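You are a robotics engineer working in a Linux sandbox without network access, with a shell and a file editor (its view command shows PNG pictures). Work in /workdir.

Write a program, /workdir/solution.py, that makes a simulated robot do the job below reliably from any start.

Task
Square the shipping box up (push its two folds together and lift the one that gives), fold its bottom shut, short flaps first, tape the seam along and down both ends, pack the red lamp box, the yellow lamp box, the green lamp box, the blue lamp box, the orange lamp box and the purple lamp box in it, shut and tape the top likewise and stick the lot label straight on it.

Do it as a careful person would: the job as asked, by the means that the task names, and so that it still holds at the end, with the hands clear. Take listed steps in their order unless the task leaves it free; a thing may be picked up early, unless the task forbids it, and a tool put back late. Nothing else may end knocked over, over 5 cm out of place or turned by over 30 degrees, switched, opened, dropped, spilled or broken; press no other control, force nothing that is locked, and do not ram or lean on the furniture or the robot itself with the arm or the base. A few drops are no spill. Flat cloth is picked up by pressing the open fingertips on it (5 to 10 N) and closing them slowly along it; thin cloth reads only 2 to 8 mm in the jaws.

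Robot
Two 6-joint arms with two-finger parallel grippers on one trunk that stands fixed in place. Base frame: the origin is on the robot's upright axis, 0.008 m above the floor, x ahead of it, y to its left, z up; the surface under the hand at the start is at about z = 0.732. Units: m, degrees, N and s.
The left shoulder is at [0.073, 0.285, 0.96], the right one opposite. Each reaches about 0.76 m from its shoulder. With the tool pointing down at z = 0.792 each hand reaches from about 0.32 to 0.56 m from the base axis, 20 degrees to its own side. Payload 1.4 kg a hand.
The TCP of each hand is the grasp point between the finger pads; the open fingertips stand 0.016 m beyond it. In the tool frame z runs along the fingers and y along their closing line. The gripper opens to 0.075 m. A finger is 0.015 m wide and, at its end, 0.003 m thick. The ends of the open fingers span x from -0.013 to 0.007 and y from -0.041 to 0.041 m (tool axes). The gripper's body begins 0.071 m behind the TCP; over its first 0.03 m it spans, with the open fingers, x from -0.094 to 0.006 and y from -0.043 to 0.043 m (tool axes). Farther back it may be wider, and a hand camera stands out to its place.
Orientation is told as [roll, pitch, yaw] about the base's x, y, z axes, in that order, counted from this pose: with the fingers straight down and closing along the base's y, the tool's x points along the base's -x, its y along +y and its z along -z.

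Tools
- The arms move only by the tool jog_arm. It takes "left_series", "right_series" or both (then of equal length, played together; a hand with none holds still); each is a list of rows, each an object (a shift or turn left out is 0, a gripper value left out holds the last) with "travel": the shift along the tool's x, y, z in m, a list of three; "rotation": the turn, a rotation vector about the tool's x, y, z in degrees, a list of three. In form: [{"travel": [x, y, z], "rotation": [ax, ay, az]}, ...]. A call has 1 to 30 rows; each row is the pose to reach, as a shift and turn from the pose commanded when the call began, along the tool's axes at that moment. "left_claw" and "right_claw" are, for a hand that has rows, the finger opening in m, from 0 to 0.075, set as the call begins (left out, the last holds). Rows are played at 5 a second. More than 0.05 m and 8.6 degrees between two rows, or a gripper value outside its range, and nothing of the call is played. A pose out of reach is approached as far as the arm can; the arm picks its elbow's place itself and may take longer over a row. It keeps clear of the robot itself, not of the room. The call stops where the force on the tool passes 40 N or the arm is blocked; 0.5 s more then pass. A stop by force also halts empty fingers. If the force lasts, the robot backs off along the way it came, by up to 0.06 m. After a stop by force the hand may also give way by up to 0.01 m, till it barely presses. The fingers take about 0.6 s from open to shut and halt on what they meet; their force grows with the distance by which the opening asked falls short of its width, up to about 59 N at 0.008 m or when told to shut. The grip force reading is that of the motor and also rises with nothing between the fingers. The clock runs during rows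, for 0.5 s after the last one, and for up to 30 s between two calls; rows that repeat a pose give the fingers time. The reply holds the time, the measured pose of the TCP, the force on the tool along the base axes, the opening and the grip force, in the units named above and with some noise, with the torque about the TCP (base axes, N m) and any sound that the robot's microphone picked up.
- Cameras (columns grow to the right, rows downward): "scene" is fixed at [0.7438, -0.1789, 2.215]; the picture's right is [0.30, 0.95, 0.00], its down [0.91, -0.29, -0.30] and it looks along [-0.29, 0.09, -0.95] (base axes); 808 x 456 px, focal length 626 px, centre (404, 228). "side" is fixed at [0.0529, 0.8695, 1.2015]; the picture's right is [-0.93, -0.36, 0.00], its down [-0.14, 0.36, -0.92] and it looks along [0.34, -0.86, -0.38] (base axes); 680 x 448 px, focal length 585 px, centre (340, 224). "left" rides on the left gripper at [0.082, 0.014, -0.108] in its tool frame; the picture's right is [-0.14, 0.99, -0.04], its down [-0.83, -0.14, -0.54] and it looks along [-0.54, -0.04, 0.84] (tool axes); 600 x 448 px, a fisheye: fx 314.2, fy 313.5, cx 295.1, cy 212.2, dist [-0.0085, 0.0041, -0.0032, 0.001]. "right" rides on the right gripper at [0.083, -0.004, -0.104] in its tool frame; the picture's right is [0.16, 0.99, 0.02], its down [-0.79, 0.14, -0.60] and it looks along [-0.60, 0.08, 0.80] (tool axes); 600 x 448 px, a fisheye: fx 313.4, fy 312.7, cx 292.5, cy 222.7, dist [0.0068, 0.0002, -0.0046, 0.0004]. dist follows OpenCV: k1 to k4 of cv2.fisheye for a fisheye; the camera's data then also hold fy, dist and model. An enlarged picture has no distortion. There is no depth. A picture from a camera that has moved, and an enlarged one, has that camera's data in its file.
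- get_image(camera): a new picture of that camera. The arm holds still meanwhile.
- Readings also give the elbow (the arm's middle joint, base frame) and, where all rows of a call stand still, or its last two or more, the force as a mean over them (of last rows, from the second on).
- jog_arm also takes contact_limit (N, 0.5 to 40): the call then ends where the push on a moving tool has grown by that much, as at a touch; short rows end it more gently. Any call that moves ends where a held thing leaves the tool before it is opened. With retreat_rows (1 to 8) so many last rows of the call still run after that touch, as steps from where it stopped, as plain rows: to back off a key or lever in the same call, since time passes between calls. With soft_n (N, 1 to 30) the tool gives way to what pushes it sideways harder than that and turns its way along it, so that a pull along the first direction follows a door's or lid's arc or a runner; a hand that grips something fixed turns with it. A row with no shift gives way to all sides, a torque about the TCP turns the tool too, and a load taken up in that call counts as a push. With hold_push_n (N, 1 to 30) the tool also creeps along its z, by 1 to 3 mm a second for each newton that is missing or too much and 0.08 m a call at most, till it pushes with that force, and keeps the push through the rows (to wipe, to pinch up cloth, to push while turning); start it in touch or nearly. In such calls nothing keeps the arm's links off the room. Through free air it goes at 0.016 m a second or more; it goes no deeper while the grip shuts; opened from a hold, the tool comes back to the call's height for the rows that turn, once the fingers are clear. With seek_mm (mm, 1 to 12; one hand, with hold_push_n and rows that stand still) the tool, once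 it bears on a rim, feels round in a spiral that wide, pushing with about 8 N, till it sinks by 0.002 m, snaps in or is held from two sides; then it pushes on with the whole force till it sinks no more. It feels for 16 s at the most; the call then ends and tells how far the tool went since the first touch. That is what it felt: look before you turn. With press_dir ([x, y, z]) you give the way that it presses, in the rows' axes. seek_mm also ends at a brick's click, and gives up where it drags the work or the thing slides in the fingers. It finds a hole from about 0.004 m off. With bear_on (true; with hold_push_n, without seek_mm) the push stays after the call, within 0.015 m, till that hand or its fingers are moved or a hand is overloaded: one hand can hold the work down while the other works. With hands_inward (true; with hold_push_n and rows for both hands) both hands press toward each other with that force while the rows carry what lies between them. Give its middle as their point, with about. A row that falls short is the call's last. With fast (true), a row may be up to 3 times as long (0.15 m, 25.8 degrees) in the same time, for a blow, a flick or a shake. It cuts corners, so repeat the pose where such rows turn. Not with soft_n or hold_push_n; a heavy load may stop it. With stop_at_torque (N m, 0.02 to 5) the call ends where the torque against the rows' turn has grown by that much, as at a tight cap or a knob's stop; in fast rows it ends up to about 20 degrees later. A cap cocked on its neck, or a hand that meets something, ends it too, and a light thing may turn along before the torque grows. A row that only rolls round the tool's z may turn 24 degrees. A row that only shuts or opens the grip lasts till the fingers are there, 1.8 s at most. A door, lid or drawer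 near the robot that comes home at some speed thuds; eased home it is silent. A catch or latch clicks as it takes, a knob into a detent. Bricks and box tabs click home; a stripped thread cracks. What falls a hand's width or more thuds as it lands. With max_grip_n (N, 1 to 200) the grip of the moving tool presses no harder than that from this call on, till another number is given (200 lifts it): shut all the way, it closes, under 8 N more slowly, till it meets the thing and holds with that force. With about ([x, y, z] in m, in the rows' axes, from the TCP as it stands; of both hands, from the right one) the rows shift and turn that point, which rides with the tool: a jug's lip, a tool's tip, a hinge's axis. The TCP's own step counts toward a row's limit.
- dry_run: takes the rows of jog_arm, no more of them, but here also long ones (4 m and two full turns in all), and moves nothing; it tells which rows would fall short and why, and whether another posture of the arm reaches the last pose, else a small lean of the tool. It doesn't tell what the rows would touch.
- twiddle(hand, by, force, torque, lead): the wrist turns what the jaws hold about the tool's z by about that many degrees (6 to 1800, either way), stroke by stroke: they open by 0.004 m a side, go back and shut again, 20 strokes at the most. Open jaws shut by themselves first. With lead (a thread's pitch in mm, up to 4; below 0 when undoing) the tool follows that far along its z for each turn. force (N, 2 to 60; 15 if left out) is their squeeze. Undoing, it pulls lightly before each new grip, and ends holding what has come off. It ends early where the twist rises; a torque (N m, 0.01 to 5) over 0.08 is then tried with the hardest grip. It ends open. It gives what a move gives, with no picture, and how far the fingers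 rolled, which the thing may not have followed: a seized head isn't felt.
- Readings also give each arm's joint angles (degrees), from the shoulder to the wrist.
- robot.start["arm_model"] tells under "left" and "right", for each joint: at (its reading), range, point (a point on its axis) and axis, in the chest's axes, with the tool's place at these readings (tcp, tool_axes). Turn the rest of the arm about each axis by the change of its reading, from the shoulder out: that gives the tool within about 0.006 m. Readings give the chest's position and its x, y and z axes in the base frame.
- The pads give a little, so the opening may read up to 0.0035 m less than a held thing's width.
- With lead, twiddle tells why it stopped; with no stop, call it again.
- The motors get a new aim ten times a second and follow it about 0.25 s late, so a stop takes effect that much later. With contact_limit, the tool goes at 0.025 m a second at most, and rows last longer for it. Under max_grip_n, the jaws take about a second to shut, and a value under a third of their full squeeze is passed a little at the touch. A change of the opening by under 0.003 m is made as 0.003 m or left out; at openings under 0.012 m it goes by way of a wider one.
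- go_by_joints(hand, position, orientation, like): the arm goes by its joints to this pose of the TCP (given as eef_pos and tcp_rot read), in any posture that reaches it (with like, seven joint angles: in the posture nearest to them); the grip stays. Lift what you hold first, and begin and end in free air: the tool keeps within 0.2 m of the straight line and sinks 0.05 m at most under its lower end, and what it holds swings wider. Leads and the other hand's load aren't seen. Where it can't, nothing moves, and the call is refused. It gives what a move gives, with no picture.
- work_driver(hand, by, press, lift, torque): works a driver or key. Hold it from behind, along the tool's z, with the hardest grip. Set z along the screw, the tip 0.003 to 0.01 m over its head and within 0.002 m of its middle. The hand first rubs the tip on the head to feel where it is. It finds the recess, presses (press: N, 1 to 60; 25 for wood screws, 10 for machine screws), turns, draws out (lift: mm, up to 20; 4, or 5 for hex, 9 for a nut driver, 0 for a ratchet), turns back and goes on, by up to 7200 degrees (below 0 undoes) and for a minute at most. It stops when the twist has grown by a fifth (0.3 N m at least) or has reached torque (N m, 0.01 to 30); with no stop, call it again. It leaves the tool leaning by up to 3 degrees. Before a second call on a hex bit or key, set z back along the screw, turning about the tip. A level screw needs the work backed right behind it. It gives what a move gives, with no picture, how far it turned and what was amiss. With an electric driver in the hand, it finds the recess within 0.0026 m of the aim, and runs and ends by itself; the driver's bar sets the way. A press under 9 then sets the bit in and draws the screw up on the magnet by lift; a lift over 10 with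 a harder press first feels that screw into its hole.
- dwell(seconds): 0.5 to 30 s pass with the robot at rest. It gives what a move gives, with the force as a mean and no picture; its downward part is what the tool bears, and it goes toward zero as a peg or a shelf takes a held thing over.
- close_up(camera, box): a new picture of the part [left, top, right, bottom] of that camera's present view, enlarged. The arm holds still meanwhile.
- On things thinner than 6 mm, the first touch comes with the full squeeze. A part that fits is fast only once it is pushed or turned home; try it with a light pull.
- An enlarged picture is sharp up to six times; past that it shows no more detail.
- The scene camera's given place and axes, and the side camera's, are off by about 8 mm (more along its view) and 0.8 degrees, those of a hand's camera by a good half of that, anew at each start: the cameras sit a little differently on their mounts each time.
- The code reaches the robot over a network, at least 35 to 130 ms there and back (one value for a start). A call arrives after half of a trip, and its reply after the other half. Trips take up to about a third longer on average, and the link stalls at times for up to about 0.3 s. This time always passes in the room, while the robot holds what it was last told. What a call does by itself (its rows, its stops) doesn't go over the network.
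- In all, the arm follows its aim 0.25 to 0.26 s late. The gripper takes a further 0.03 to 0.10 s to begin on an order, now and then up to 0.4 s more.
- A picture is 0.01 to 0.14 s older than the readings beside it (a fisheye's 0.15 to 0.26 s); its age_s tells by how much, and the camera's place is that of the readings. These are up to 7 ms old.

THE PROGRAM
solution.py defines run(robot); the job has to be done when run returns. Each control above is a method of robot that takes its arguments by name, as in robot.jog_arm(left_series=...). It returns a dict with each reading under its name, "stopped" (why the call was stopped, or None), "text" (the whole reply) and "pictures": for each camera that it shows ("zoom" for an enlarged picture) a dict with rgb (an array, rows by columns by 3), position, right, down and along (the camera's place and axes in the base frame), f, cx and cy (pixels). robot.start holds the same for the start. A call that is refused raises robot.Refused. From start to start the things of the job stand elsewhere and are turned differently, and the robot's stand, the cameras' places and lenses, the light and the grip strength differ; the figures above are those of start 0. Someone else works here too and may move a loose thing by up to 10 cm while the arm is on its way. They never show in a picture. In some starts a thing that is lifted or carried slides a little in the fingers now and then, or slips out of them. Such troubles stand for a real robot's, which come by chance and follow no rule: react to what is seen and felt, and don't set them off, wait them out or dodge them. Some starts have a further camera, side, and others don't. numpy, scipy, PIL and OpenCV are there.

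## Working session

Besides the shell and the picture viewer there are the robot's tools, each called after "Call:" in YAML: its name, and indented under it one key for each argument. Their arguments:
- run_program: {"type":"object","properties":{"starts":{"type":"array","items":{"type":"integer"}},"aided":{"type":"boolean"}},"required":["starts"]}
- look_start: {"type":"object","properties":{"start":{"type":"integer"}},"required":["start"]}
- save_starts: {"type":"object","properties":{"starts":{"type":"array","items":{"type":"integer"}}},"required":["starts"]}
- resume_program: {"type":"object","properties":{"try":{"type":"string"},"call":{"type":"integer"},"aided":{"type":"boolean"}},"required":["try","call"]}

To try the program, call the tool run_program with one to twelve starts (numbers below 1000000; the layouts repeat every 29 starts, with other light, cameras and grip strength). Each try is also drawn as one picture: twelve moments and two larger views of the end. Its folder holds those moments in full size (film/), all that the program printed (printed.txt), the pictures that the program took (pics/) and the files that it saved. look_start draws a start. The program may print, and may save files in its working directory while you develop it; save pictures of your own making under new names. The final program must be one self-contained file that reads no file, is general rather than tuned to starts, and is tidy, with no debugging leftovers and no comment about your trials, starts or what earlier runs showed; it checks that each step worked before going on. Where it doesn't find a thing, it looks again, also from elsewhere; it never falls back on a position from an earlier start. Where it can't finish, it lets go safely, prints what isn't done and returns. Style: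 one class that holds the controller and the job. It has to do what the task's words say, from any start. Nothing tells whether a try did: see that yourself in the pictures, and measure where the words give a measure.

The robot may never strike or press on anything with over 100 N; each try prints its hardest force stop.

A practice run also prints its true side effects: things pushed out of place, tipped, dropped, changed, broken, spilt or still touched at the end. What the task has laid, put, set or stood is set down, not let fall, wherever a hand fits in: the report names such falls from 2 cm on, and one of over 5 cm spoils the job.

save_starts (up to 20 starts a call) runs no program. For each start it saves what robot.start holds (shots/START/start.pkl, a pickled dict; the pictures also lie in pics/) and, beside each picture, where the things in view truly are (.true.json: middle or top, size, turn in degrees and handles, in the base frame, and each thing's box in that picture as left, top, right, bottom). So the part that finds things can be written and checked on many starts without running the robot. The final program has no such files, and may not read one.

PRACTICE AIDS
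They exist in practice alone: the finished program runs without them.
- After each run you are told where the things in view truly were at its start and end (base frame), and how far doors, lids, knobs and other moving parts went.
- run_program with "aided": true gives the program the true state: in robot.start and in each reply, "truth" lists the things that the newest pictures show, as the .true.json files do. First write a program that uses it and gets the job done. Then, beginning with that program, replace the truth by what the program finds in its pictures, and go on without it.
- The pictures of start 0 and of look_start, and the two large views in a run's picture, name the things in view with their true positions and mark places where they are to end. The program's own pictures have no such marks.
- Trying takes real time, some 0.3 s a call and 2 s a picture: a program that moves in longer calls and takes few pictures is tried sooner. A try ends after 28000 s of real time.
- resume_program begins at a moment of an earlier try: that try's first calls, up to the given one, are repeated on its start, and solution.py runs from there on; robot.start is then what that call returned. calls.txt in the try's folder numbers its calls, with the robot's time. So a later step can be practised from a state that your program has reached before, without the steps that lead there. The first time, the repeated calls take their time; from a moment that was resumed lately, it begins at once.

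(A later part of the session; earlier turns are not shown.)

```bash
cd /workdir && cat src/35_shapes.py src/38_calib.py src/40_survey.py
```

```text
    # ------------------------------------------------------------------ the things' shapes

    @staticmethod
    def carton(centre, R, corner=90, upper=(0, 0, 0, 0), lower=(0, 0, 0, 0)):
        """The carton's panels. R holds u, a and the tube's axis; flaps count front, right, back, left."""
        u, a, axis = R.T
        slant = mix(corner, u, a)
        blocks = []
        for side, along, over in zip(range(4), (u, slant, -u, -slant), (-slant, u, slant, -u)):
            length, apart = (WIDTH, LENGTH) if side % 2 else (LENGTH, WIDTH)
            height = HEIGHT - 2 * BOARD * (side % 2)
            outward = np.cross(along, axis)
            middle = centre + apart / 2 * over + BOARD / 2 * outward
            blocks.append(Block(middle, frame(axis, outward), vec(length, BOARD, height) / 2))
            for end, angle in ((axis, upper[side]), (-axis, lower[side])):
                flap = mix(angle, end, -outward)
                blocks.append(Block(middle + height / 2 * end + FLAP / 2 * flap, frame(flap, np.cross(flap, along)),
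                                    vec(length - 0.006, BOARD, FLAP) / 2))
        return blocks

    def lying_carton(self, x, y, yaw, corner=2):
        """The carton on its front wall, whose middle is at x, y."""
        u = mix(yaw, X, Y)
        centre = vec(x, y, self.table + BOARD) + WIDTH / 2 * mix(corner, u, Z)
        return self.carton(centre, np.stack([u, Z, np.cross(u, Z)], 1), corner)

    def flat_faces(self, place):
        """The faces of the flat carton that the light falls on, with their rounded edges."""
        blocks = [block._replace(half=block.half + (0.0012, 0, 0.0017)) for block in self.lying_carton(*place)]
        return ([corners(block._replace(half=block.half - 0.012 * X)) for block in blocks[:6]]
                + [corners(block)[[2, 3, 6, 7]] for block in blocks[6:]])

    def lying_gun(self, place):
        """The front end of the handle and the gun's axes: x along the handle, z along the roll's axle."""
        return vec(*place[:2], self.table + GUN_HALF), spin(place[2] * Z)

    @staticmethod
    def gun_faces(p, R):
        """The gun's blue parts: the handle and the face of the hub."""
        hub = HUB + 0.025 * Z + 0.0365 * mix(np.arange(0, 360, 15)[:, None], X, Y)
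        handle = [corners(HANDLE._replace(half=HANDLE.half - 0.004 * (1 - axis))) for axis in (X, Y, Z)]
        return [p + np.vstack(handle) @ R.T, p + hub @ R.T]

    @staticmethod
    def gun_blocks(p, R):
        parts = [HANDLE, Block(vec(0.138, -0.008, 0), spin(-35 * Z), vec(0.055, 0.022, GUN_HALF)),
                 Block(HUB, np.eye(3), vec(0.055, 0.04, GUN_HALF)), Block(HUB, np.eye(3), vec(0.04, 0.055, GUN_HALF))]
        return [Block(p + R @ part.centre, R @ part.R, part.half) for part in parts]

    def lamp_block(self, place):
        x, y, yaw, side, height = place
        return Block(vec(x, y, self.table + height / 2), spin(yaw * Z), vec(side, side, height) / 2)

    def label_block(self, place):
        return Block(vec(*place[:2], self.table + place[3]), spin(place[2] * Z), LABEL / 2)

    def feeder_block(self, place):
        R = spin(place[2] * Z)
        return Block(vec(*place[:2], self.table) + R @ (0, 0.039, FEEDER[2] / 2), R, FEEDER / 2)

    def standing_box(self, place):
        """The squared carton, which stands on its open flaps or on its shut bottom."""
        centre = vec(*place[:2], self.table + self.rim - HEIGHT / 2)
        return self.carton(centre, spin(place[2] * Z), place[3], self.flaps, [90 * (self.rim == ON_BOTTOM)] * 4)

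    # ------------------------------------------------------------------ calibration

    def viewpoints(self, hand, points, count, farthest=0.42):
        """Postures, as unlike each other as can be, from which a hand's camera sees the points."""
        arm = self.arms[hand]
        q = self.random.uniform(np.maximum(arm.low + 5, (-75, -45, 0, -70, 30, -110)),
                                np.minimum(arm.high - 5, (75, 80, 160, 90, 150, 110)), (60000, 6))
        eyes, axes = self.camera_pose(hand, q)
        sight = points.mean(0) - eyes
        seen = (points - eyes[:, None]) @ axes
        across, down = np.moveaxis(np.degrees(np.arctan2(seen[..., :2], seen[..., 2:])), -1, 0)
        good = ((np.abs(across) < 50) & (down > -40) & (down < 36)).all(1) & (unit(sight)[:, 2] < -0.6)
        q, distance = q[good], np.linalg.norm(sight[good], axis=1)
        good = (self.clearance(hand, q) > 0.035) & self.faces_outward(hand, q)
        q, distance = q[good], distance[good]
        if len(q) < count:
            return q
        q = q[distance <= max(farthest, np.percentile(distance, 40))]
        chosen = [q[np.abs(q - self.joints(hand)).max(1).argmin()]]
        while len(chosen) < count:
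            apart = np.linalg.norm((q[:, None] - chosen) * (1, 0.7, 0.7, 1, 1, 0.5), axis=2)
            chosen.append(q[apart.min(1).argmax()])
        return sorted(chosen, key=lambda posture: posture[5])

    def card_likeness(self, view, points):
        """Where a view shows card, whose colour in this camera is read off at the points."""
        pixels = self.project(view, points)
        rgb = self.sample(self.smooth(view), pixels)[self.sample(self.unhidden(view), pixels) > 0.5]
        rgb = rgb[(np.linalg.norm(self.tint(rgb) - self.tint(self.card[view.camera]), axis=1) < 0.07) & (rgb[:, 0] > 60)]
        if len(rgb) > 20:
            self.card[view.camera] = np.median(rgb, 0)
        return self.likeness(view, self.card[view.camera], 0.028, 0.4)

    def adjust(self, views, place):
        """Finds the joints' zero errors, the cameras' errors and the table's height from views of the flat carton."""
        def shape(numbers):
            self.table, self.camera_errors["scene"] = numbers[3], numbers[4:10]
            for hand, part in zip(HANDS, numbers[10:].reshape(2, 15)):
                arm, upright = self.arms[hand], vec(0, 25, 90, 65, 90, 0)
                arm.offsets, self.camera_errors[hand] = part[:6], part[9:]
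                arm.shift = part[6:9] - np.diff(self.chain(hand, upright + [0 * arm.offsets, arm.offsets])[2], axis=0)[0]
            return self.flat_faces(numbers[:3])

        middle = self.patch(vec(*place[:2], self.table) + WIDTH / 2 * mix(place[2], X, Y), 0.08, 0.1)
        likenesses = [self.card_likeness(view, middle) for view in views]
        spreads = np.r_[0.05, 0.05, 5, 0.02, 0.008, 0.008, 0.015, [0.6] * 3,
                        [0.4, 0.12, 0.12, 3, 3, 3, 0.002, 0.002, 0.002, 0.004, 0.004, 0.008, 0.4, 0.4, 0.4] * 2]
        numbers, met = self.fit(views, likenesses, shape, np.r_[place, self.table, np.zeros(36)], spreads, (40, 24, 12, 6, 4))
        return numbers[:3], met

    def calibrate(self):
        """Brings both arms and their cameras into line with the scene camera."""
        guess, reach = vec(0.47, 0.06, -90), 0.25
        for _ in range(3):
            place = self.locate("carton", "left", guess, reach)
            u = mix(place[2], X, Y)
            sheet = Block(vec(*place[:2], self.table) + WIDTH / 2 * u, frame(Z, np.cross(Z, u)), vec(0.16, 0.11, 0))
            around = corners(sheet._replace(half=1.45 * sheet.half))
            views = [self.look("scene", around)]
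            for hand in HANDS:
                for q in self.viewpoints(hand, corners(sheet), 8):
                    self.travel(hand, self.pose_at(hand, q))
                    views.append(self.look(hand))
                self.stand_back(hand)
            place, met = self.adjust(views, place)
            guess, reach = self.locate("carton", "left", place, 0.12), 0.12
            if met > 0.6 and np.linalg.norm((guess - place) * (1, 1, 0.003)) < 0.005:
                return
        raise RuntimeError("the cameras don't agree on where the carton lies")

    def feel_table(self, hand):
        """Sets the fingertips on a bare spot of the table, and so finds their true height."""
        spots = self.patch(vec(0.42, 0.2 * SIDE[hand], self.table), 0.14, 0.34, 0.02).reshape(-1, 3)
        spots = spots[self.on_map(self.inland, spots) > 0.025]
        touch = max((aim(spot, spin((heading(spot - self.arms[hand].base) + roll) * Z) @ DOWN)
                     for spot in spots for roll in (-80, 0, 80)),
                    key=lambda goal: self.ease(hand, [goal], (), 0) - abs(goal.p[1]))
        self.travel(hand, shifted(touch, 0.04 * Z), 0)
        self.move({hand: [shifted(touch, -0.015 * Z)]}, 0.008)
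        error = self.pose(hand).p[2] - self.table
        self.move({hand: [shifted(touch, 0.06 * Z)]})
        if abs(error) > 0.011:
            raise RuntimeError("the table isn't felt where it is seen")
        self.arms[hand].shift = self.arms[hand].shift - error * Z
        self.stand_back(hand)

    # ------------------------------------------------------------------ finding the things

    def learn_card_colour(self, view):
        pixels = self.project(view, self.patch(vec(0.48, 0, self.table), 0.26, 0.36))
        rgb = self.sample(self.smooth(view), pixels)[self.sample(self.unhidden(view), pixels) > 0.5]
        tint = self.tint(rgb)
        warm = (tint[:, 0] > tint[:, 2] + 0.02) & (tint[:, 1] > tint[:, 2] + 0.015) & (tint[:, 2] > 0.2)
        self.card = dict.fromkeys(self.lenses, np.median(rgb[warm & (rgb[:, 0] > 0.6 * np.percentile(rgb[:, 0], 90))], 0))

    def spot_carton(self, view, guess, reach):
        """The place of the lying carton. A guess with a fourth number is of one that has been opened by that angle."""
        def shape(place):
            return [corners(block) for block in self.lying_carton(*place)]
        flat = len(guess) == 3
        likeness = self.likeness(view, self.card[view.camera], 0.028, 0.4) if flat else self.shaded_card(view)
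        place, score = self.search(view, likeness, shape, guess, reach, guess[2] + np.arange(-51, 52, 3))
        place, met = self.fit([view], [likeness], self.flat_faces if flat else shape, place, (0.02, 0.02, 5, 20)[:len(guess)])
        return place if score > 0.4 and met > 0.5 else None

    def spot_box(self, view, guess, reach):
        def shape(place):
            return [corners(block) for block in self.standing_box(place)]
        likeness = self.shaded_card(view)
        place, met = self.fit([view], [likeness], shape, guess, (0.01, 0.01, 4, 4))
        if met < 0.6 and reach:
            place, _ = self.search(view, likeness, shape, guess, reach, guess[2] + np.arange(-48, 49, 4))
            place, met = self.fit([view], [likeness], shape, place, (0.01, 0.01, 4, 4))
        P("   box", place, round(met, 2))
        return place if met > 0.5 else None

    def spot_gun(self, view, guess, reach):
        def shape(place):
            return self.gun_faces(*self.lying_gun(place))
        likeness = self.only_hue(view, "blue")
        place, score = self.search(view, likeness, shape, guess, reach, np.arange(-180, 180, 6))
        place, met = self.fit([view], [likeness], shape, place, (0.01, 0.01, 10), (8, 4))
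        return place if score > 0.5 and met > 0.5 else None

    def spot_label(self, view, guess, reach):
        def shape(place):
            return [corners(self.label_block(place))]
        size = np.ptp(self.project(view, shape(guess)[0]), axis=0).mean()
        likeness = self.likeness(view, self.card[view.camera] * PAPER, 0.03, 0.45)
        likeness = cv2.morphologyEx(likeness, cv2.MORPH_CLOSE, np.ones((2 * int(size / 14) + 1,) * 2))
        place, score = self.search(view, likeness, shape, guess, reach, np.arange(-180, 0, 6))
        place, met = self.fit([view], [likeness], shape, place, (0.01, 0.01, 10, 0.001), (8, 4))
        return place if score > 0.5 and met > 0.55 else None

    def spot_lamp(self, name, view, guess, reach):
        """The place of a lamp box by its top, which glare may make pale."""
        def top(place):
            return [corners(self.lamp_block(place))[1::2]]
        size = min(150, np.ptp(self.project(view, top(guess)[0]), axis=0).mean())
        kernel, light = np.ones((2 * int(size / 12) + 1,) * 2), self.smooth(view).max(-1)
        for palest in (0.33, 0.2):
            likeness = self.hue_likeness(view, name, palest)
            place, score = self.search(view, cv2.morphologyEx(likeness, cv2.MORPH_CLOSE, kernel), top, guess, reach,
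                                       np.arange(0, 90, 10), LAMP_HEIGHT)
            middle = self.project(view, self.patch(top(place)[0].mean(0), 0.015, 0.015, 0.002))
            lit = np.clip(20 * (light / (1 + np.percentile(self.sample(light, middle), 35)) - 0.8), -1, likeness)
            place, met = self.fit([view], [cv2.morphologyEx(np.float32(lit), cv2.MORPH_CLOSE, kernel)], top, place,
                                  (0.01, 0.01, 20, 0.001, 0.0003), (int(size / 8) + 3, 4))
            if score > 0.55 and met > 0.55:
                return place
        return None

    def looks(self, hand, area, near):
        """Views of an area: as things stand, with the arm out of the way, and from its hand."""
        if near:
            yield self.look(hand)
        yield self.look("scene", area)
        self.stand_back(hand, area)
        yield self.look("scene", area)
        for middle in area[[12, 6, 8, 18, 16]]:
            for q in self.viewpoints(hand, middle + (area - area.mean(0)) / 4, 2, 0.35):
                self.travel(hand, self.pose_at(hand, q))
                yield self.look(hand)

    def locate(self, name, hand, guess=None, reach=0.13, near=False):
        """Finds a thing that lies within reach of where it was last seen, or of a guess."""
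        spot, size = {"carton": (self.spot_carton, 0.2), "box": (self.spot_box, 0.12), "gun": (self.spot_gun, 0.08),
                      "label": (self.spot_label, 0.04)}.get(name, (partial(self.spot_lamp, name), 0.02))
        guess = self.places[name] if guess is None else guess
        area = self.patch(vec(*guess[:2], self.table + 0.05), reach + size, reach + size, (reach + size) / 2)
        for view in self.looks(hand, area.reshape(-1, 3), near):
            place = spot(view, guess, reach)
            if place is not None:
                return self.note(name, place)
        raise RuntimeError(f"the {title(name)} isn't to be seen")

    def follow_box(self):
        """Keeps track of the box while a hand holds it."""
        place = self.places["box"]
        area = self.patch(vec(*place[:2], self.table + 0.1), 0.2, 0.2, 0.2).reshape(-1, 3)
        seen = self.spot_box(self.look("scene", area), place, 0.07)
        self.note("box", place if seen is None else seen)

    def approach(self, name, aims_at, claw=0, near=False):
        """Brings hands to the aims for a thing's place, and looks again till the thing is still in that place."""
        for _ in range(5):
            goals = aims_at(self.places[name])
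            for hand, goal in goals.items():
                self.travel(hand, goal, claw)
            new = aims_at(self.locate(name, hand, near=near))
            if all(alike(goals[hand], new[hand]) for hand in goals):
                for hand in goals:
                    if not alike(self.pose(hand), new[hand]):
                        self.travel(hand, new[hand], claw)
                return self.places[name]
        raise RuntimeError(f"the {title(name)} doesn't stay in its place")

    def things_moved(self):
        """Looks over the lamp boxes that stand on the table, and tells whether one has been moved."""
        view, moved = self.look("scene", self.patch(vec(0.48, -0.3, self.table), 0.25, 0.35, 0.05).reshape(-1, 3)), False
        for name in HUES.keys() & self.obstacles.keys():
            place = self.spot_lamp(name, view, self.places[name], 0.12)
            if place is not None and np.linalg.norm((place - self.places[name])[:2]) > 0.012:
                moved = True
                self.note(name, place)
        return moved

    def note(self, name, place):
        """Keeps a thing's place in mind, also as an obstacle."""
        self.places[name] = place
        if name == "carton":
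            self.obstacles[name] = self.lying_carton(*place)
        elif name == "box":
            self.obstacles[name] = self.standing_box(place)
        elif name == "gun":
            self.obstacles[name] = self.gun_blocks(*self.lying_gun(place))
        elif name == "label":
            self.obstacles.update(label=[self.label_block(place)], feeder=[self.feeder_block(place)])
        else:
            self.obstacles[name] = [self.lamp_block(place)]
        return place

    def map_table(self, views):
        """Maps the table's top and what stands on it besides the things of the job."""
        def distances(mask):
            return MAP_CELL * cv2.distanceTransform(np.uint8(~mask), cv2.DIST_L2, 5)

        def wide_parts(mask, *size):
            return cv2.morphologyEx(np.uint8(mask), cv2.MORPH_OPEN, np.ones(size)) > 0

        grid = self.patch(vec(*(MAP_CORNER + (0.6, 1)), self.table), 0.6, 1, MAP_CELL)
        bare, covered = np.zeros((2,) + grid.shape[:2], bool)
        for view in views:
            pixels = self.project(view, grid)
            hue, saturation, value, table = self.hues(view)
            things = self.outline(view, [corners(block._replace(half=block.half + 0.015))
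                                         for name in (*self.places, "feeder") for block in self.obstacles[name]])[0]
            seen = self.unhidden(view)
            bare |= self.sample(seen * (np.abs(hue - table) < 12) * (saturation > 0.35) * (value > 0.06), pixels) > 0.5
            covered |= self.sample(seen * (1 - things), pixels) > 0.5
        rim = cv2.convexHull(np.int32(np.argwhere(wide_parts(bare & (grid[..., 0] > 0.2), 5, 5))[:, ::-1]))
        top = cv2.fillConvexPoly(np.zeros(bare.shape, np.uint8), rim, 1) > 0
        low = wide_parts(top & covered & ~bare, 3, 3)
        tall = wide_parts(low | (~top & (grid[..., 0] > 0.7)), 11, 45)
        self.inland, self.clutter = distances(~top), [(distances(low), FEEDER[2]), (distances(tall), 0.27)]
        R = spin(-wrap(cv2.minAreaRect(rim)[2], 90) * Z)
        wall = (grid[top] @ R[:, 1]).min() - 0.04
        self.obstacles["room"] = [Block((wall - 0.5) * R[:, 1] + Z, R, vec(2, 0.5, 1))]
        self.obstacles["table"] = [Block(vec(0.8, 0, self.table - 0.5), np.eye(3), vec(0.6, 1, 0.5))]

    def survey(self):
        """Finds everything that the job needs."""
        for hand in HANDS:
            self.stand_back(hand)
        self.learn_card_colour(self.look("scene"))
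        self.calibrate()
        self.locate("gun", "left", vec(0.46, 0.33, 0), 0.26)
        self.locate("label", "left", vec(0.46, 0.48, 0, FEEDER[2]), 0.24)
        for name in HUES:
            self.locate(name, "right", vec(0.5, -0.34, 0, LAMP_SIDE, LAMP_HEIGHT), 0.3)
        self.map_table([self.look("scene")])
        for hand in HANDS:
            self.feel_table(hand)
```

```bash
cd /workdir && cat src/50_gun.py src/55_square.py
```

```text
    # ------------------------------------------------------------------ taking things up and setting them down

    def choose(self, score, bounds, rounds=15, crowd=8):
        """The numbers within these bounds that score best."""
        return differential_evolution(lambda numbers: -score(numbers), bounds, strategy="randtobest1bin", maxiter=rounds, tol=1e-3,
                                      popsize=crowd, seed=self.random, polish=False).x

    def take(self, name, hand, hold, claw, force, width):
        """Takes a thing up, after a last look from close by. The hold is the hand's pose in the thing's frame."""
        for _ in range(3):
            place = self.approach(name, lambda place: {hand: self.grasp(name, place, hold, 0.08)}, claw, True)
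            self.move({hand: [self.grasp(name, place, hold, up) for up in (0.05, 0)]})
            self.grip(hand, 0, force)
            if abs(self.opening(hand) - width) < 0.007:
                self.bear(name, hand, hold)
                return self.move({hand: [self.grasp(name, place, hold, 0.04)]})
            self.grip(hand, claw)
            self.move({hand: [self.grasp(name, place, hold, 0.08)]})
        raise RuntimeError(f"the {hand} hand gets no hold of the {title(name)}")

    def grasp(self, name, place, hold, up=0):
        """The aim of a hand that has this hold on a thing at a place on the table, or above it."""
        p, R = self.lying_gun(place) if name == "gun" else self.lamp_block(place)[:2]
        return aim(p + R @ hold.p + up * Z, R @ hold.R)

    def bear(self, name, hand, hold):
        """From now on the thing moves with the hand, and so do its centre of weight and its working point."""
        place = self.places[name]
        if name == "gun":
            colour, weight, points, faces = "blue", GUN_WEIGHT, vec(GUN_CENTRE, ROLLER), self.gun_faces(*self.lying_gun(place))
        else:
            colour, weight, points, faces = name, LAMP_WEIGHT, vec(ZERO, ZERO), [corners(self.lamp_block(place))]
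        p, R = self.grasp(name, place, hold)[:2]
        balls = wire(self.obstacles.pop(name))
        balls[:, :3] = (balls[:, :3] - p) @ R
        centre, point = (points - hold.p) @ hold.R
        load = SimpleNamespace(name=name, colour=colour, weight=weight, centre=centre, point=point, balls=balls,
                               faces=[(face - p) @ R for face in faces], first_hold=hold, hold=hold, seat=np.zeros(4))
        self.arms[hand].load = load
        load.first_seat = self.seat(hand)

    def seat(self, hand):
        """How a hand's camera sees the thing sit in the fingers: its shift, and its turn between them."""
        def shape(numbers):
            return [p + (face @ spin(numbers[3] * Y).T + numbers[:3]) @ R.T for face in load.faces]
        load, view, (p, R, _, _) = self.arms[hand].load, self.look(hand), self.pose(hand)
        likeness = cv2.morphologyEx(self.only_hue(view, load.colour), cv2.MORPH_CLOSE, np.ones((9, 9)))
        seat, met = self.fit([view], [likeness], shape, load.seat, (0.01, 0.001, 0.005, 3), (48, 24, 12, 5))
        P("   seat", load.name, seat, round(met, 2))
        load.seat = seat if met > 0.4 else load.seat
        return load.seat

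    def present_hold(self, hand):
        """The hold on a thing that may have slid in the fingers."""
        load = self.arms[hand].load
        slide = self.seat(hand) - load.first_seat
        R = load.first_hold.R @ spin(-slide[3] * Y)
        load.hold = aim(load.first_hold.p - R @ (slide[:3] * (1, 0, 1)), R)
        return load.hold

    def set_down(self, hand, place, claw):
        """Lowers what a hand bears till it stands at a place on the table, and lets go."""
        arm = self.arms[hand]
        name = arm.load.name
        self.travel(hand, self.grasp(name, place, arm.load.hold, 0.04))
        hold = self.present_hold(hand)
        self.move({hand: [self.grasp(name, place, hold, 0.012)]})
        self.move({hand: [self.grasp(name, place, hold)]}, 0.004)
        self.note(name, place)
        arm.load = None
        self.move({hand: [self.grasp(name, place, hold, -0.002)]})
        self.grip(hand, claw)
        self.move({hand: [self.grasp(name, place, hold, 0.08)]})

    @staticmethod
    def gun_holds(for_taping):
        """Poses of the hand on the handle, in the gun's frame. For taping, its camera is on the roller's side."""
        axes = [spin(-lean * Y) @ frame(-Z, -Y if for_taping else Y) for lean in (32, 22, 12, 44)]
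        return [aim(vec(-0.0265, 0, -0.004) + TIP * R[:, 2], R) for R in axes]

    def gun_ease(self, place, hold):
        return self.ease("left", [self.grasp("gun", place, hold, up) for up in (0, 0.08)], ("gun", "arm"), 0.05)

    def take_gun(self, hold):
        self.take("gun", "left", hold, 0.05, 200, 0.021)

    def shift_gun(self, place):
        self.take_gun(max(self.gun_holds(False),
                          key=lambda hold: min(self.gun_ease(end, hold) for end in (self.places["gun"], place))))
        self.set_down("left", place, 0.05)

    def parking_place(self, needed=None):
        """A place beside the work where the gun can be taken with the hold needed, or for taping if that can be had."""
        def place_of(numbers):
            radius, azimuth, turn = numbers
            return vec(*(self.arms["left"].base + radius * mix(azimuth, X, Y))[:2], azimuth + turn)

        def score(numbers):
            place = place_of(numbers)
            p, R = self.lying_gun(place)
            balls = wire(self.gun_blocks(p, R))
            footing = self.on_map(self.inland, p + vec(ZERO, HUB, ROLLER) @ R.T) - (0.01, 0.06, 0.02)
            free = min(1, footing.min() / 0.01, self.gap(balls, ("gun", "table")) / 0.01 - 1)
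            aside = 4 * min(0.55, balls[:, 1].min() - lamps) - 0.3 * np.linalg.norm(place[:2] - self.places["gun"][:2])
            if free < 0:
                return free + aside - 9
            plain = max(min(self.gun_ease(place, hold), start) for hold, start in holds)
            taping = self.gun_ease(place, needed or self.gun_holds(True)[1])
            return free + aside + (min(plain, taping) if needed else plain + 0.2 * max(taping, -1))

        lamps = max(self.places[name][1] for name in HUES)
        holds = [(hold, self.gun_ease(self.places["gun"], hold)) for hold in self.gun_holds(False)]
        turns = [(-107, -62), (62, 107)] + [(-40, 40)] * (not needed)
        return place_of(max((self.choose(score, [(0.3, 0.6), azimuths, turn], 12, 8)
                             for azimuths in ((-15, 20), (20, 55)) for turn in turns), key=score))

    # ------------------------------------------------------------------ squaring the carton up

    def fold_aims(self, place, points, tilts=(28, 15), squeeze=0, down=0, across=0):
        """Aims with the shut fingertips on the two folds, which lie at these points (along u, up)."""
        u, a = mix(place[2], X, Y), mix(place[2], Y, -X)
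        tips = [vec(*place[:2], self.table) + along * u + across * a + up * Z for along, up in points]
        push = squeeze * unit(tips[1] - tips[0])
        return {hand: self.leaned(hand, aim(tip, spin(-SIDE[hand] * tilt * a) @ frame(-Z, -u), force), u, range(8, 45, 7))
                for hand, tip, tilt, force in zip(HANDS, tips, tilts, (push - down * Z, -push))}

    def opening_aims(self, place, rise, tip):
        """The right wall has risen off the table by rise degrees, and the front wall by tip."""
        hinge = vec(LENGTH / 2 + 0.002, 0.002)
        points = [hinge + 0.222 * mix(tip, -X, Y)[:2], hinge + 0.15 * mix(rise, X, Y)[:2]]
        tilts = np.interp(tip, (0, 15, 55), (28, 40, 45)), np.interp(rise, (28, 56, 90), (15, 38, 46))
        return self.fold_aims(place, points, tilts, np.interp(rise + tip, (30, 70), (6, 3)))

    def lift_aim(self, crease, yaw, pitch, skew, depth=0.047):
        """A pinch on a long flap that points down toward its crease by pitch degrees."""
        u, inward = mix(yaw, X, Y), mix(pitch, mix(yaw, Y, -X), -Z)
        return aim(crease - (FLAP - depth) * inward, frame(mix(skew, inward, u), np.cross(u, inward)))

    def upper_crease(self, place):
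        corner = place[3] if len(place) > 3 else 90
        return (vec(*place[:2], self.table + 1.5 * BOARD) + WIDTH * mix(corner, mix(place[2], X, Y), Z)
                - HEIGHT / 2 * mix(place[2], Y, -X))

    def lift_ease(self, place, pitch, skew):
        aims = [self.lift_aim(self.upper_crease(place), place[2], pitch, skew, depth) for depth in (0.047, -0.02)]
        return self.ease("left", aims, ("carton", "arm"), 0.05) - (pitch + abs(skew)) / 200

    @staticmethod
    def sliding_way(start, end):
        """Places on the flat carton's way, which first leads off from the things at its right."""
        return [start, *np.linspace(start - 0.015 * mix(start[2], X, Y), end, 4)]

    def squaring_ease(self, place):
        """How well the carton can be brought to a place and opened there."""
        gaps = [self.gap(wire(self.lying_carton(*step)[6:]), ("carton", "table"))
                for step in self.sliding_way(self.places["carton"], place)]
        free = min(1, gaps[-1] / 0.025, self.on_map(self.inland, place) / 0.02 - 3) + 100 * min(0, min(gaps) - min(gaps[0], 0.015))
        if free < 0:
            return free - 9
        steps = [self.fold_aims(place, FOLDS + vec((-0.011, 0), (0.011, 0)), down=5)]
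        steps += [self.opening_aims(place, *angles) for angles in ((30, 0), (56, 34), (90, 53), (90, 0))]
        lift = max(self.lift_ease(place, pitch, skew) for pitch, skew in ((8, 14), (20, 20)))
        return free + self.ease_of_both(steps, ["carton"]) + lift - 2 * np.linalg.norm((place - (0.42, 0.07, -88)) * (1, 1, 0.003))

    def reach_folds(self, plan):
        """Sets the fingertips down beside the flat carton, after a last look. plan gives their tilts and place across."""
        outside = FOLDS + vec((-0.011, 0.003), (0.011, 0.003))
        for _ in range(4):
            before, hold = self.places["carton"], plan()
            for hand, goal in self.fold_aims(before, outside + (0, 0.1), **hold).items():
                self.travel(hand, goal, 0)
            place = self.locate("carton", "left")
            above, beside = (self.fold_aims(place, outside + (0, up), **hold) for up in (0.1, 0))
            if (all(np.linalg.norm(self.pose(hand).p - above[hand].p) < 0.015 for hand in HANDS) and not self.things_moved()
                    and self.ease_of_both([beside], ["carton"]) > 0):
                self.move_both([above, beside], 0.012)
                return hold
        raise RuntimeError("the hands don't get at the carton's folds")

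    def slide_carton(self, end):
        """Takes the flat carton between the fingertips and slides it to a place."""
        def hold_of(numbers):
            return {"tilts": numbers[:2], "across": numbers[2]}

        def score(numbers):
            steps = [self.fold_aims(place, FOLDS + vec((-0.011, 0), (0.011, 0)), **hold_of(numbers))
                     for place in self.sliding_way(self.places["carton"], end)]
            footing = min(self.on_map(self.inland, aims["left"].p) for aims in steps)
            return (self.ease_of_both(steps, ["carton"]) + min(1, footing / 0.02)
                    - np.abs(numbers - (15, 3, -0.02)) @ (0.005, 0.005, 1))

        hold = self.reach_folds(lambda: hold_of(self.choose(score, [(-10, 22), (-25, 10), (-0.115, 0.04)], 8, 6)))
        way = self.sliding_way(self.places["carton"], end)
        beside = [self.fold_aims(way[0], FOLDS + vec((-out, 0), (out, 0.003)), down=2, **hold) for out in (0.011, -0.001)]
        self.move_both(beside, 0.005)
        self.move_both([self.fold_aims(place, FOLDS + vec((0, 0), (0, 0.003)), squeeze=4, down=1.5, **hold) for place in way])
        self.move_both([self.fold_aims(end, FOLDS + vec((-0.011, up), (0.011, up)), **hold) for up in (0.004, 0.1)])
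        self.note("carton", end)

    def touch_right_fold(self, place, height):
        """Sets the right fingertips against the fold's edge at a height that is measured up from the table."""
        def aims(out, up, squeeze=0):
            return self.fold_aims(place, FOLDS + vec((0, 0), (out, up)), squeeze=squeeze, down=3)

        self.move_both([aims(0.008, 0.003), aims(0.008, -0.005)], 0.005)
        tip = self.pose("right")
        wanted = tip.p[2] + height - np.abs(tip.R[2]) @ (0.0065, 0.006, 0)
        up = wanted - self.table + 0.001
        for _ in range(4):
            self.move_both([aims(0.008, up), aims(-0.001, up), aims(0, up, 5)], 0.004)
            miss = wanted - self.pose("right").p[2]
            P("fold", round(miss, 4))
            if abs(miss) < 0.0013:
                break
            up += 0.8 * miss

    def crack_open(self, place):
        """Lifts the right fold a little and pushes the folds together till the carton gives."""
        def apart():
            return np.linalg.norm(self.pose("left").p - self.pose("right").p)

        self.move_both([self.fold_aims(place, FOLDS + vec((-0.011, 0), (0.011, 0.003)), down=3)], 0.005)
        for height in (0.01, 0.0115, 0.0085):
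            self.touch_right_fold(place, height)
            lying, flat = {hand: arm.goal for hand, arm in self.arms.items()}, apart()
            raised = [FOLDS[0], FOLDS[0] + flat * mix(12, X, Y)[:2]]
            self.move_both([{hand: goal._replace(force=1.6 * goal.force) for hand, goal in lying.items()}])
            for squeeze in range(8, 27, 3):
                self.move_both([self.fold_aims(place, raised, squeeze=squeeze, down=3 + squeeze / 8)] * 2, 0.008, 3)
                if apart() < flat - 0.002 - 0.0007 * squeeze:
                    P(squeeze, round(flat - apart(), 4))
                    return
            self.move_both([self.fold_aims(place, raised, squeeze=5, down=3), lying], 0.008, 3)
        raise RuntimeError("the carton doesn't give")

    def square_up(self):
        best = self.choose(self.squaring_ease, [(0.39, 0.53), (-0.08, 0.28), (-115, -60)], 12)
        if self.squaring_ease(best) > self.squaring_ease(self.places["carton"]) + 0.06:
            self.slide_carton(best)
        self.reach_folds(dict)
        place = self.places["carton"]
        self.crack_open(place)
        self.move_both([self.opening_aims(place, *angles)
                        for angles in ((30, 0), (32, 15), (42, 27), (56, 34), (75, 40), (90, 45), (90, 53))])
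        self.call("dwell", seconds=8)
        self.peek("over")
        back = [self.opening_aims(place, 90, tip) for tip in (45, 30, 20, 10, 0)]
        u = mix(place[2], X, Y)
        self.move_both(back + [{"left": shifted(back[-1]["left"], 0.03 * Z - 0.025 * u),
                                "right": shifted(back[-1]["right"], 0.02 * Z + 0.04 * u)}])
        self.note("carton", vec(*place, 90))
        for hand in HANDS:
            self.stand_back(hand)
        self.peek("squared")
        P(place, self.locate("carton", "left"))

    def stand_up(self):
        """Takes the lying carton by a bottom flap and stands it on its top flaps."""
        place, target = self.places["carton"], self.work_place()
        pitch, skew = self.choose(lambda angles: self.lift_ease(place, *angles), [(5, 25), (12, 22)])
        crease, yaw = self.upper_crease(place), place[2]
        pinch = self.lift_aim(crease, yaw, pitch, skew)
        self.travel("left", shifted(pinch, -0.075 * mix(yaw, Y, -X)), 0.05)
        self.move({"left": [pinch]})
        self.grip("left", 0)
        a = mix(target[2], Y, -X)
        edge = vec(*target[:2], self.table + 0.011) - 0.06 * a
        arc = [self.lift_aim(edge + 0.241 * mix(angle + 39.5, -a, Z), target[2], 66, skew) for angle in (63, 72, 82, 92)]
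        self.move({"left": [self.lift_aim(crease + 0.085 * Z, yaw, 50, skew), shifted(arc[0], 0.02 * Z)]}, 0.012)
        self.peek("carried")
        self.move({"left": arc[:1]}, 0.004)
        self.peek("set")
        self.grip("left", 0.035)
        self.move({"left": arc[1:]}, 0.008)
        self.move({"left": [shifted(arc[-1], 0.07 * Z - 0.01 * a)]})
        del self.obstacles["carton"]
        self.note("box", target)
        self.stand_back("left")
        P(target)
        self.locate("box", "left")
```

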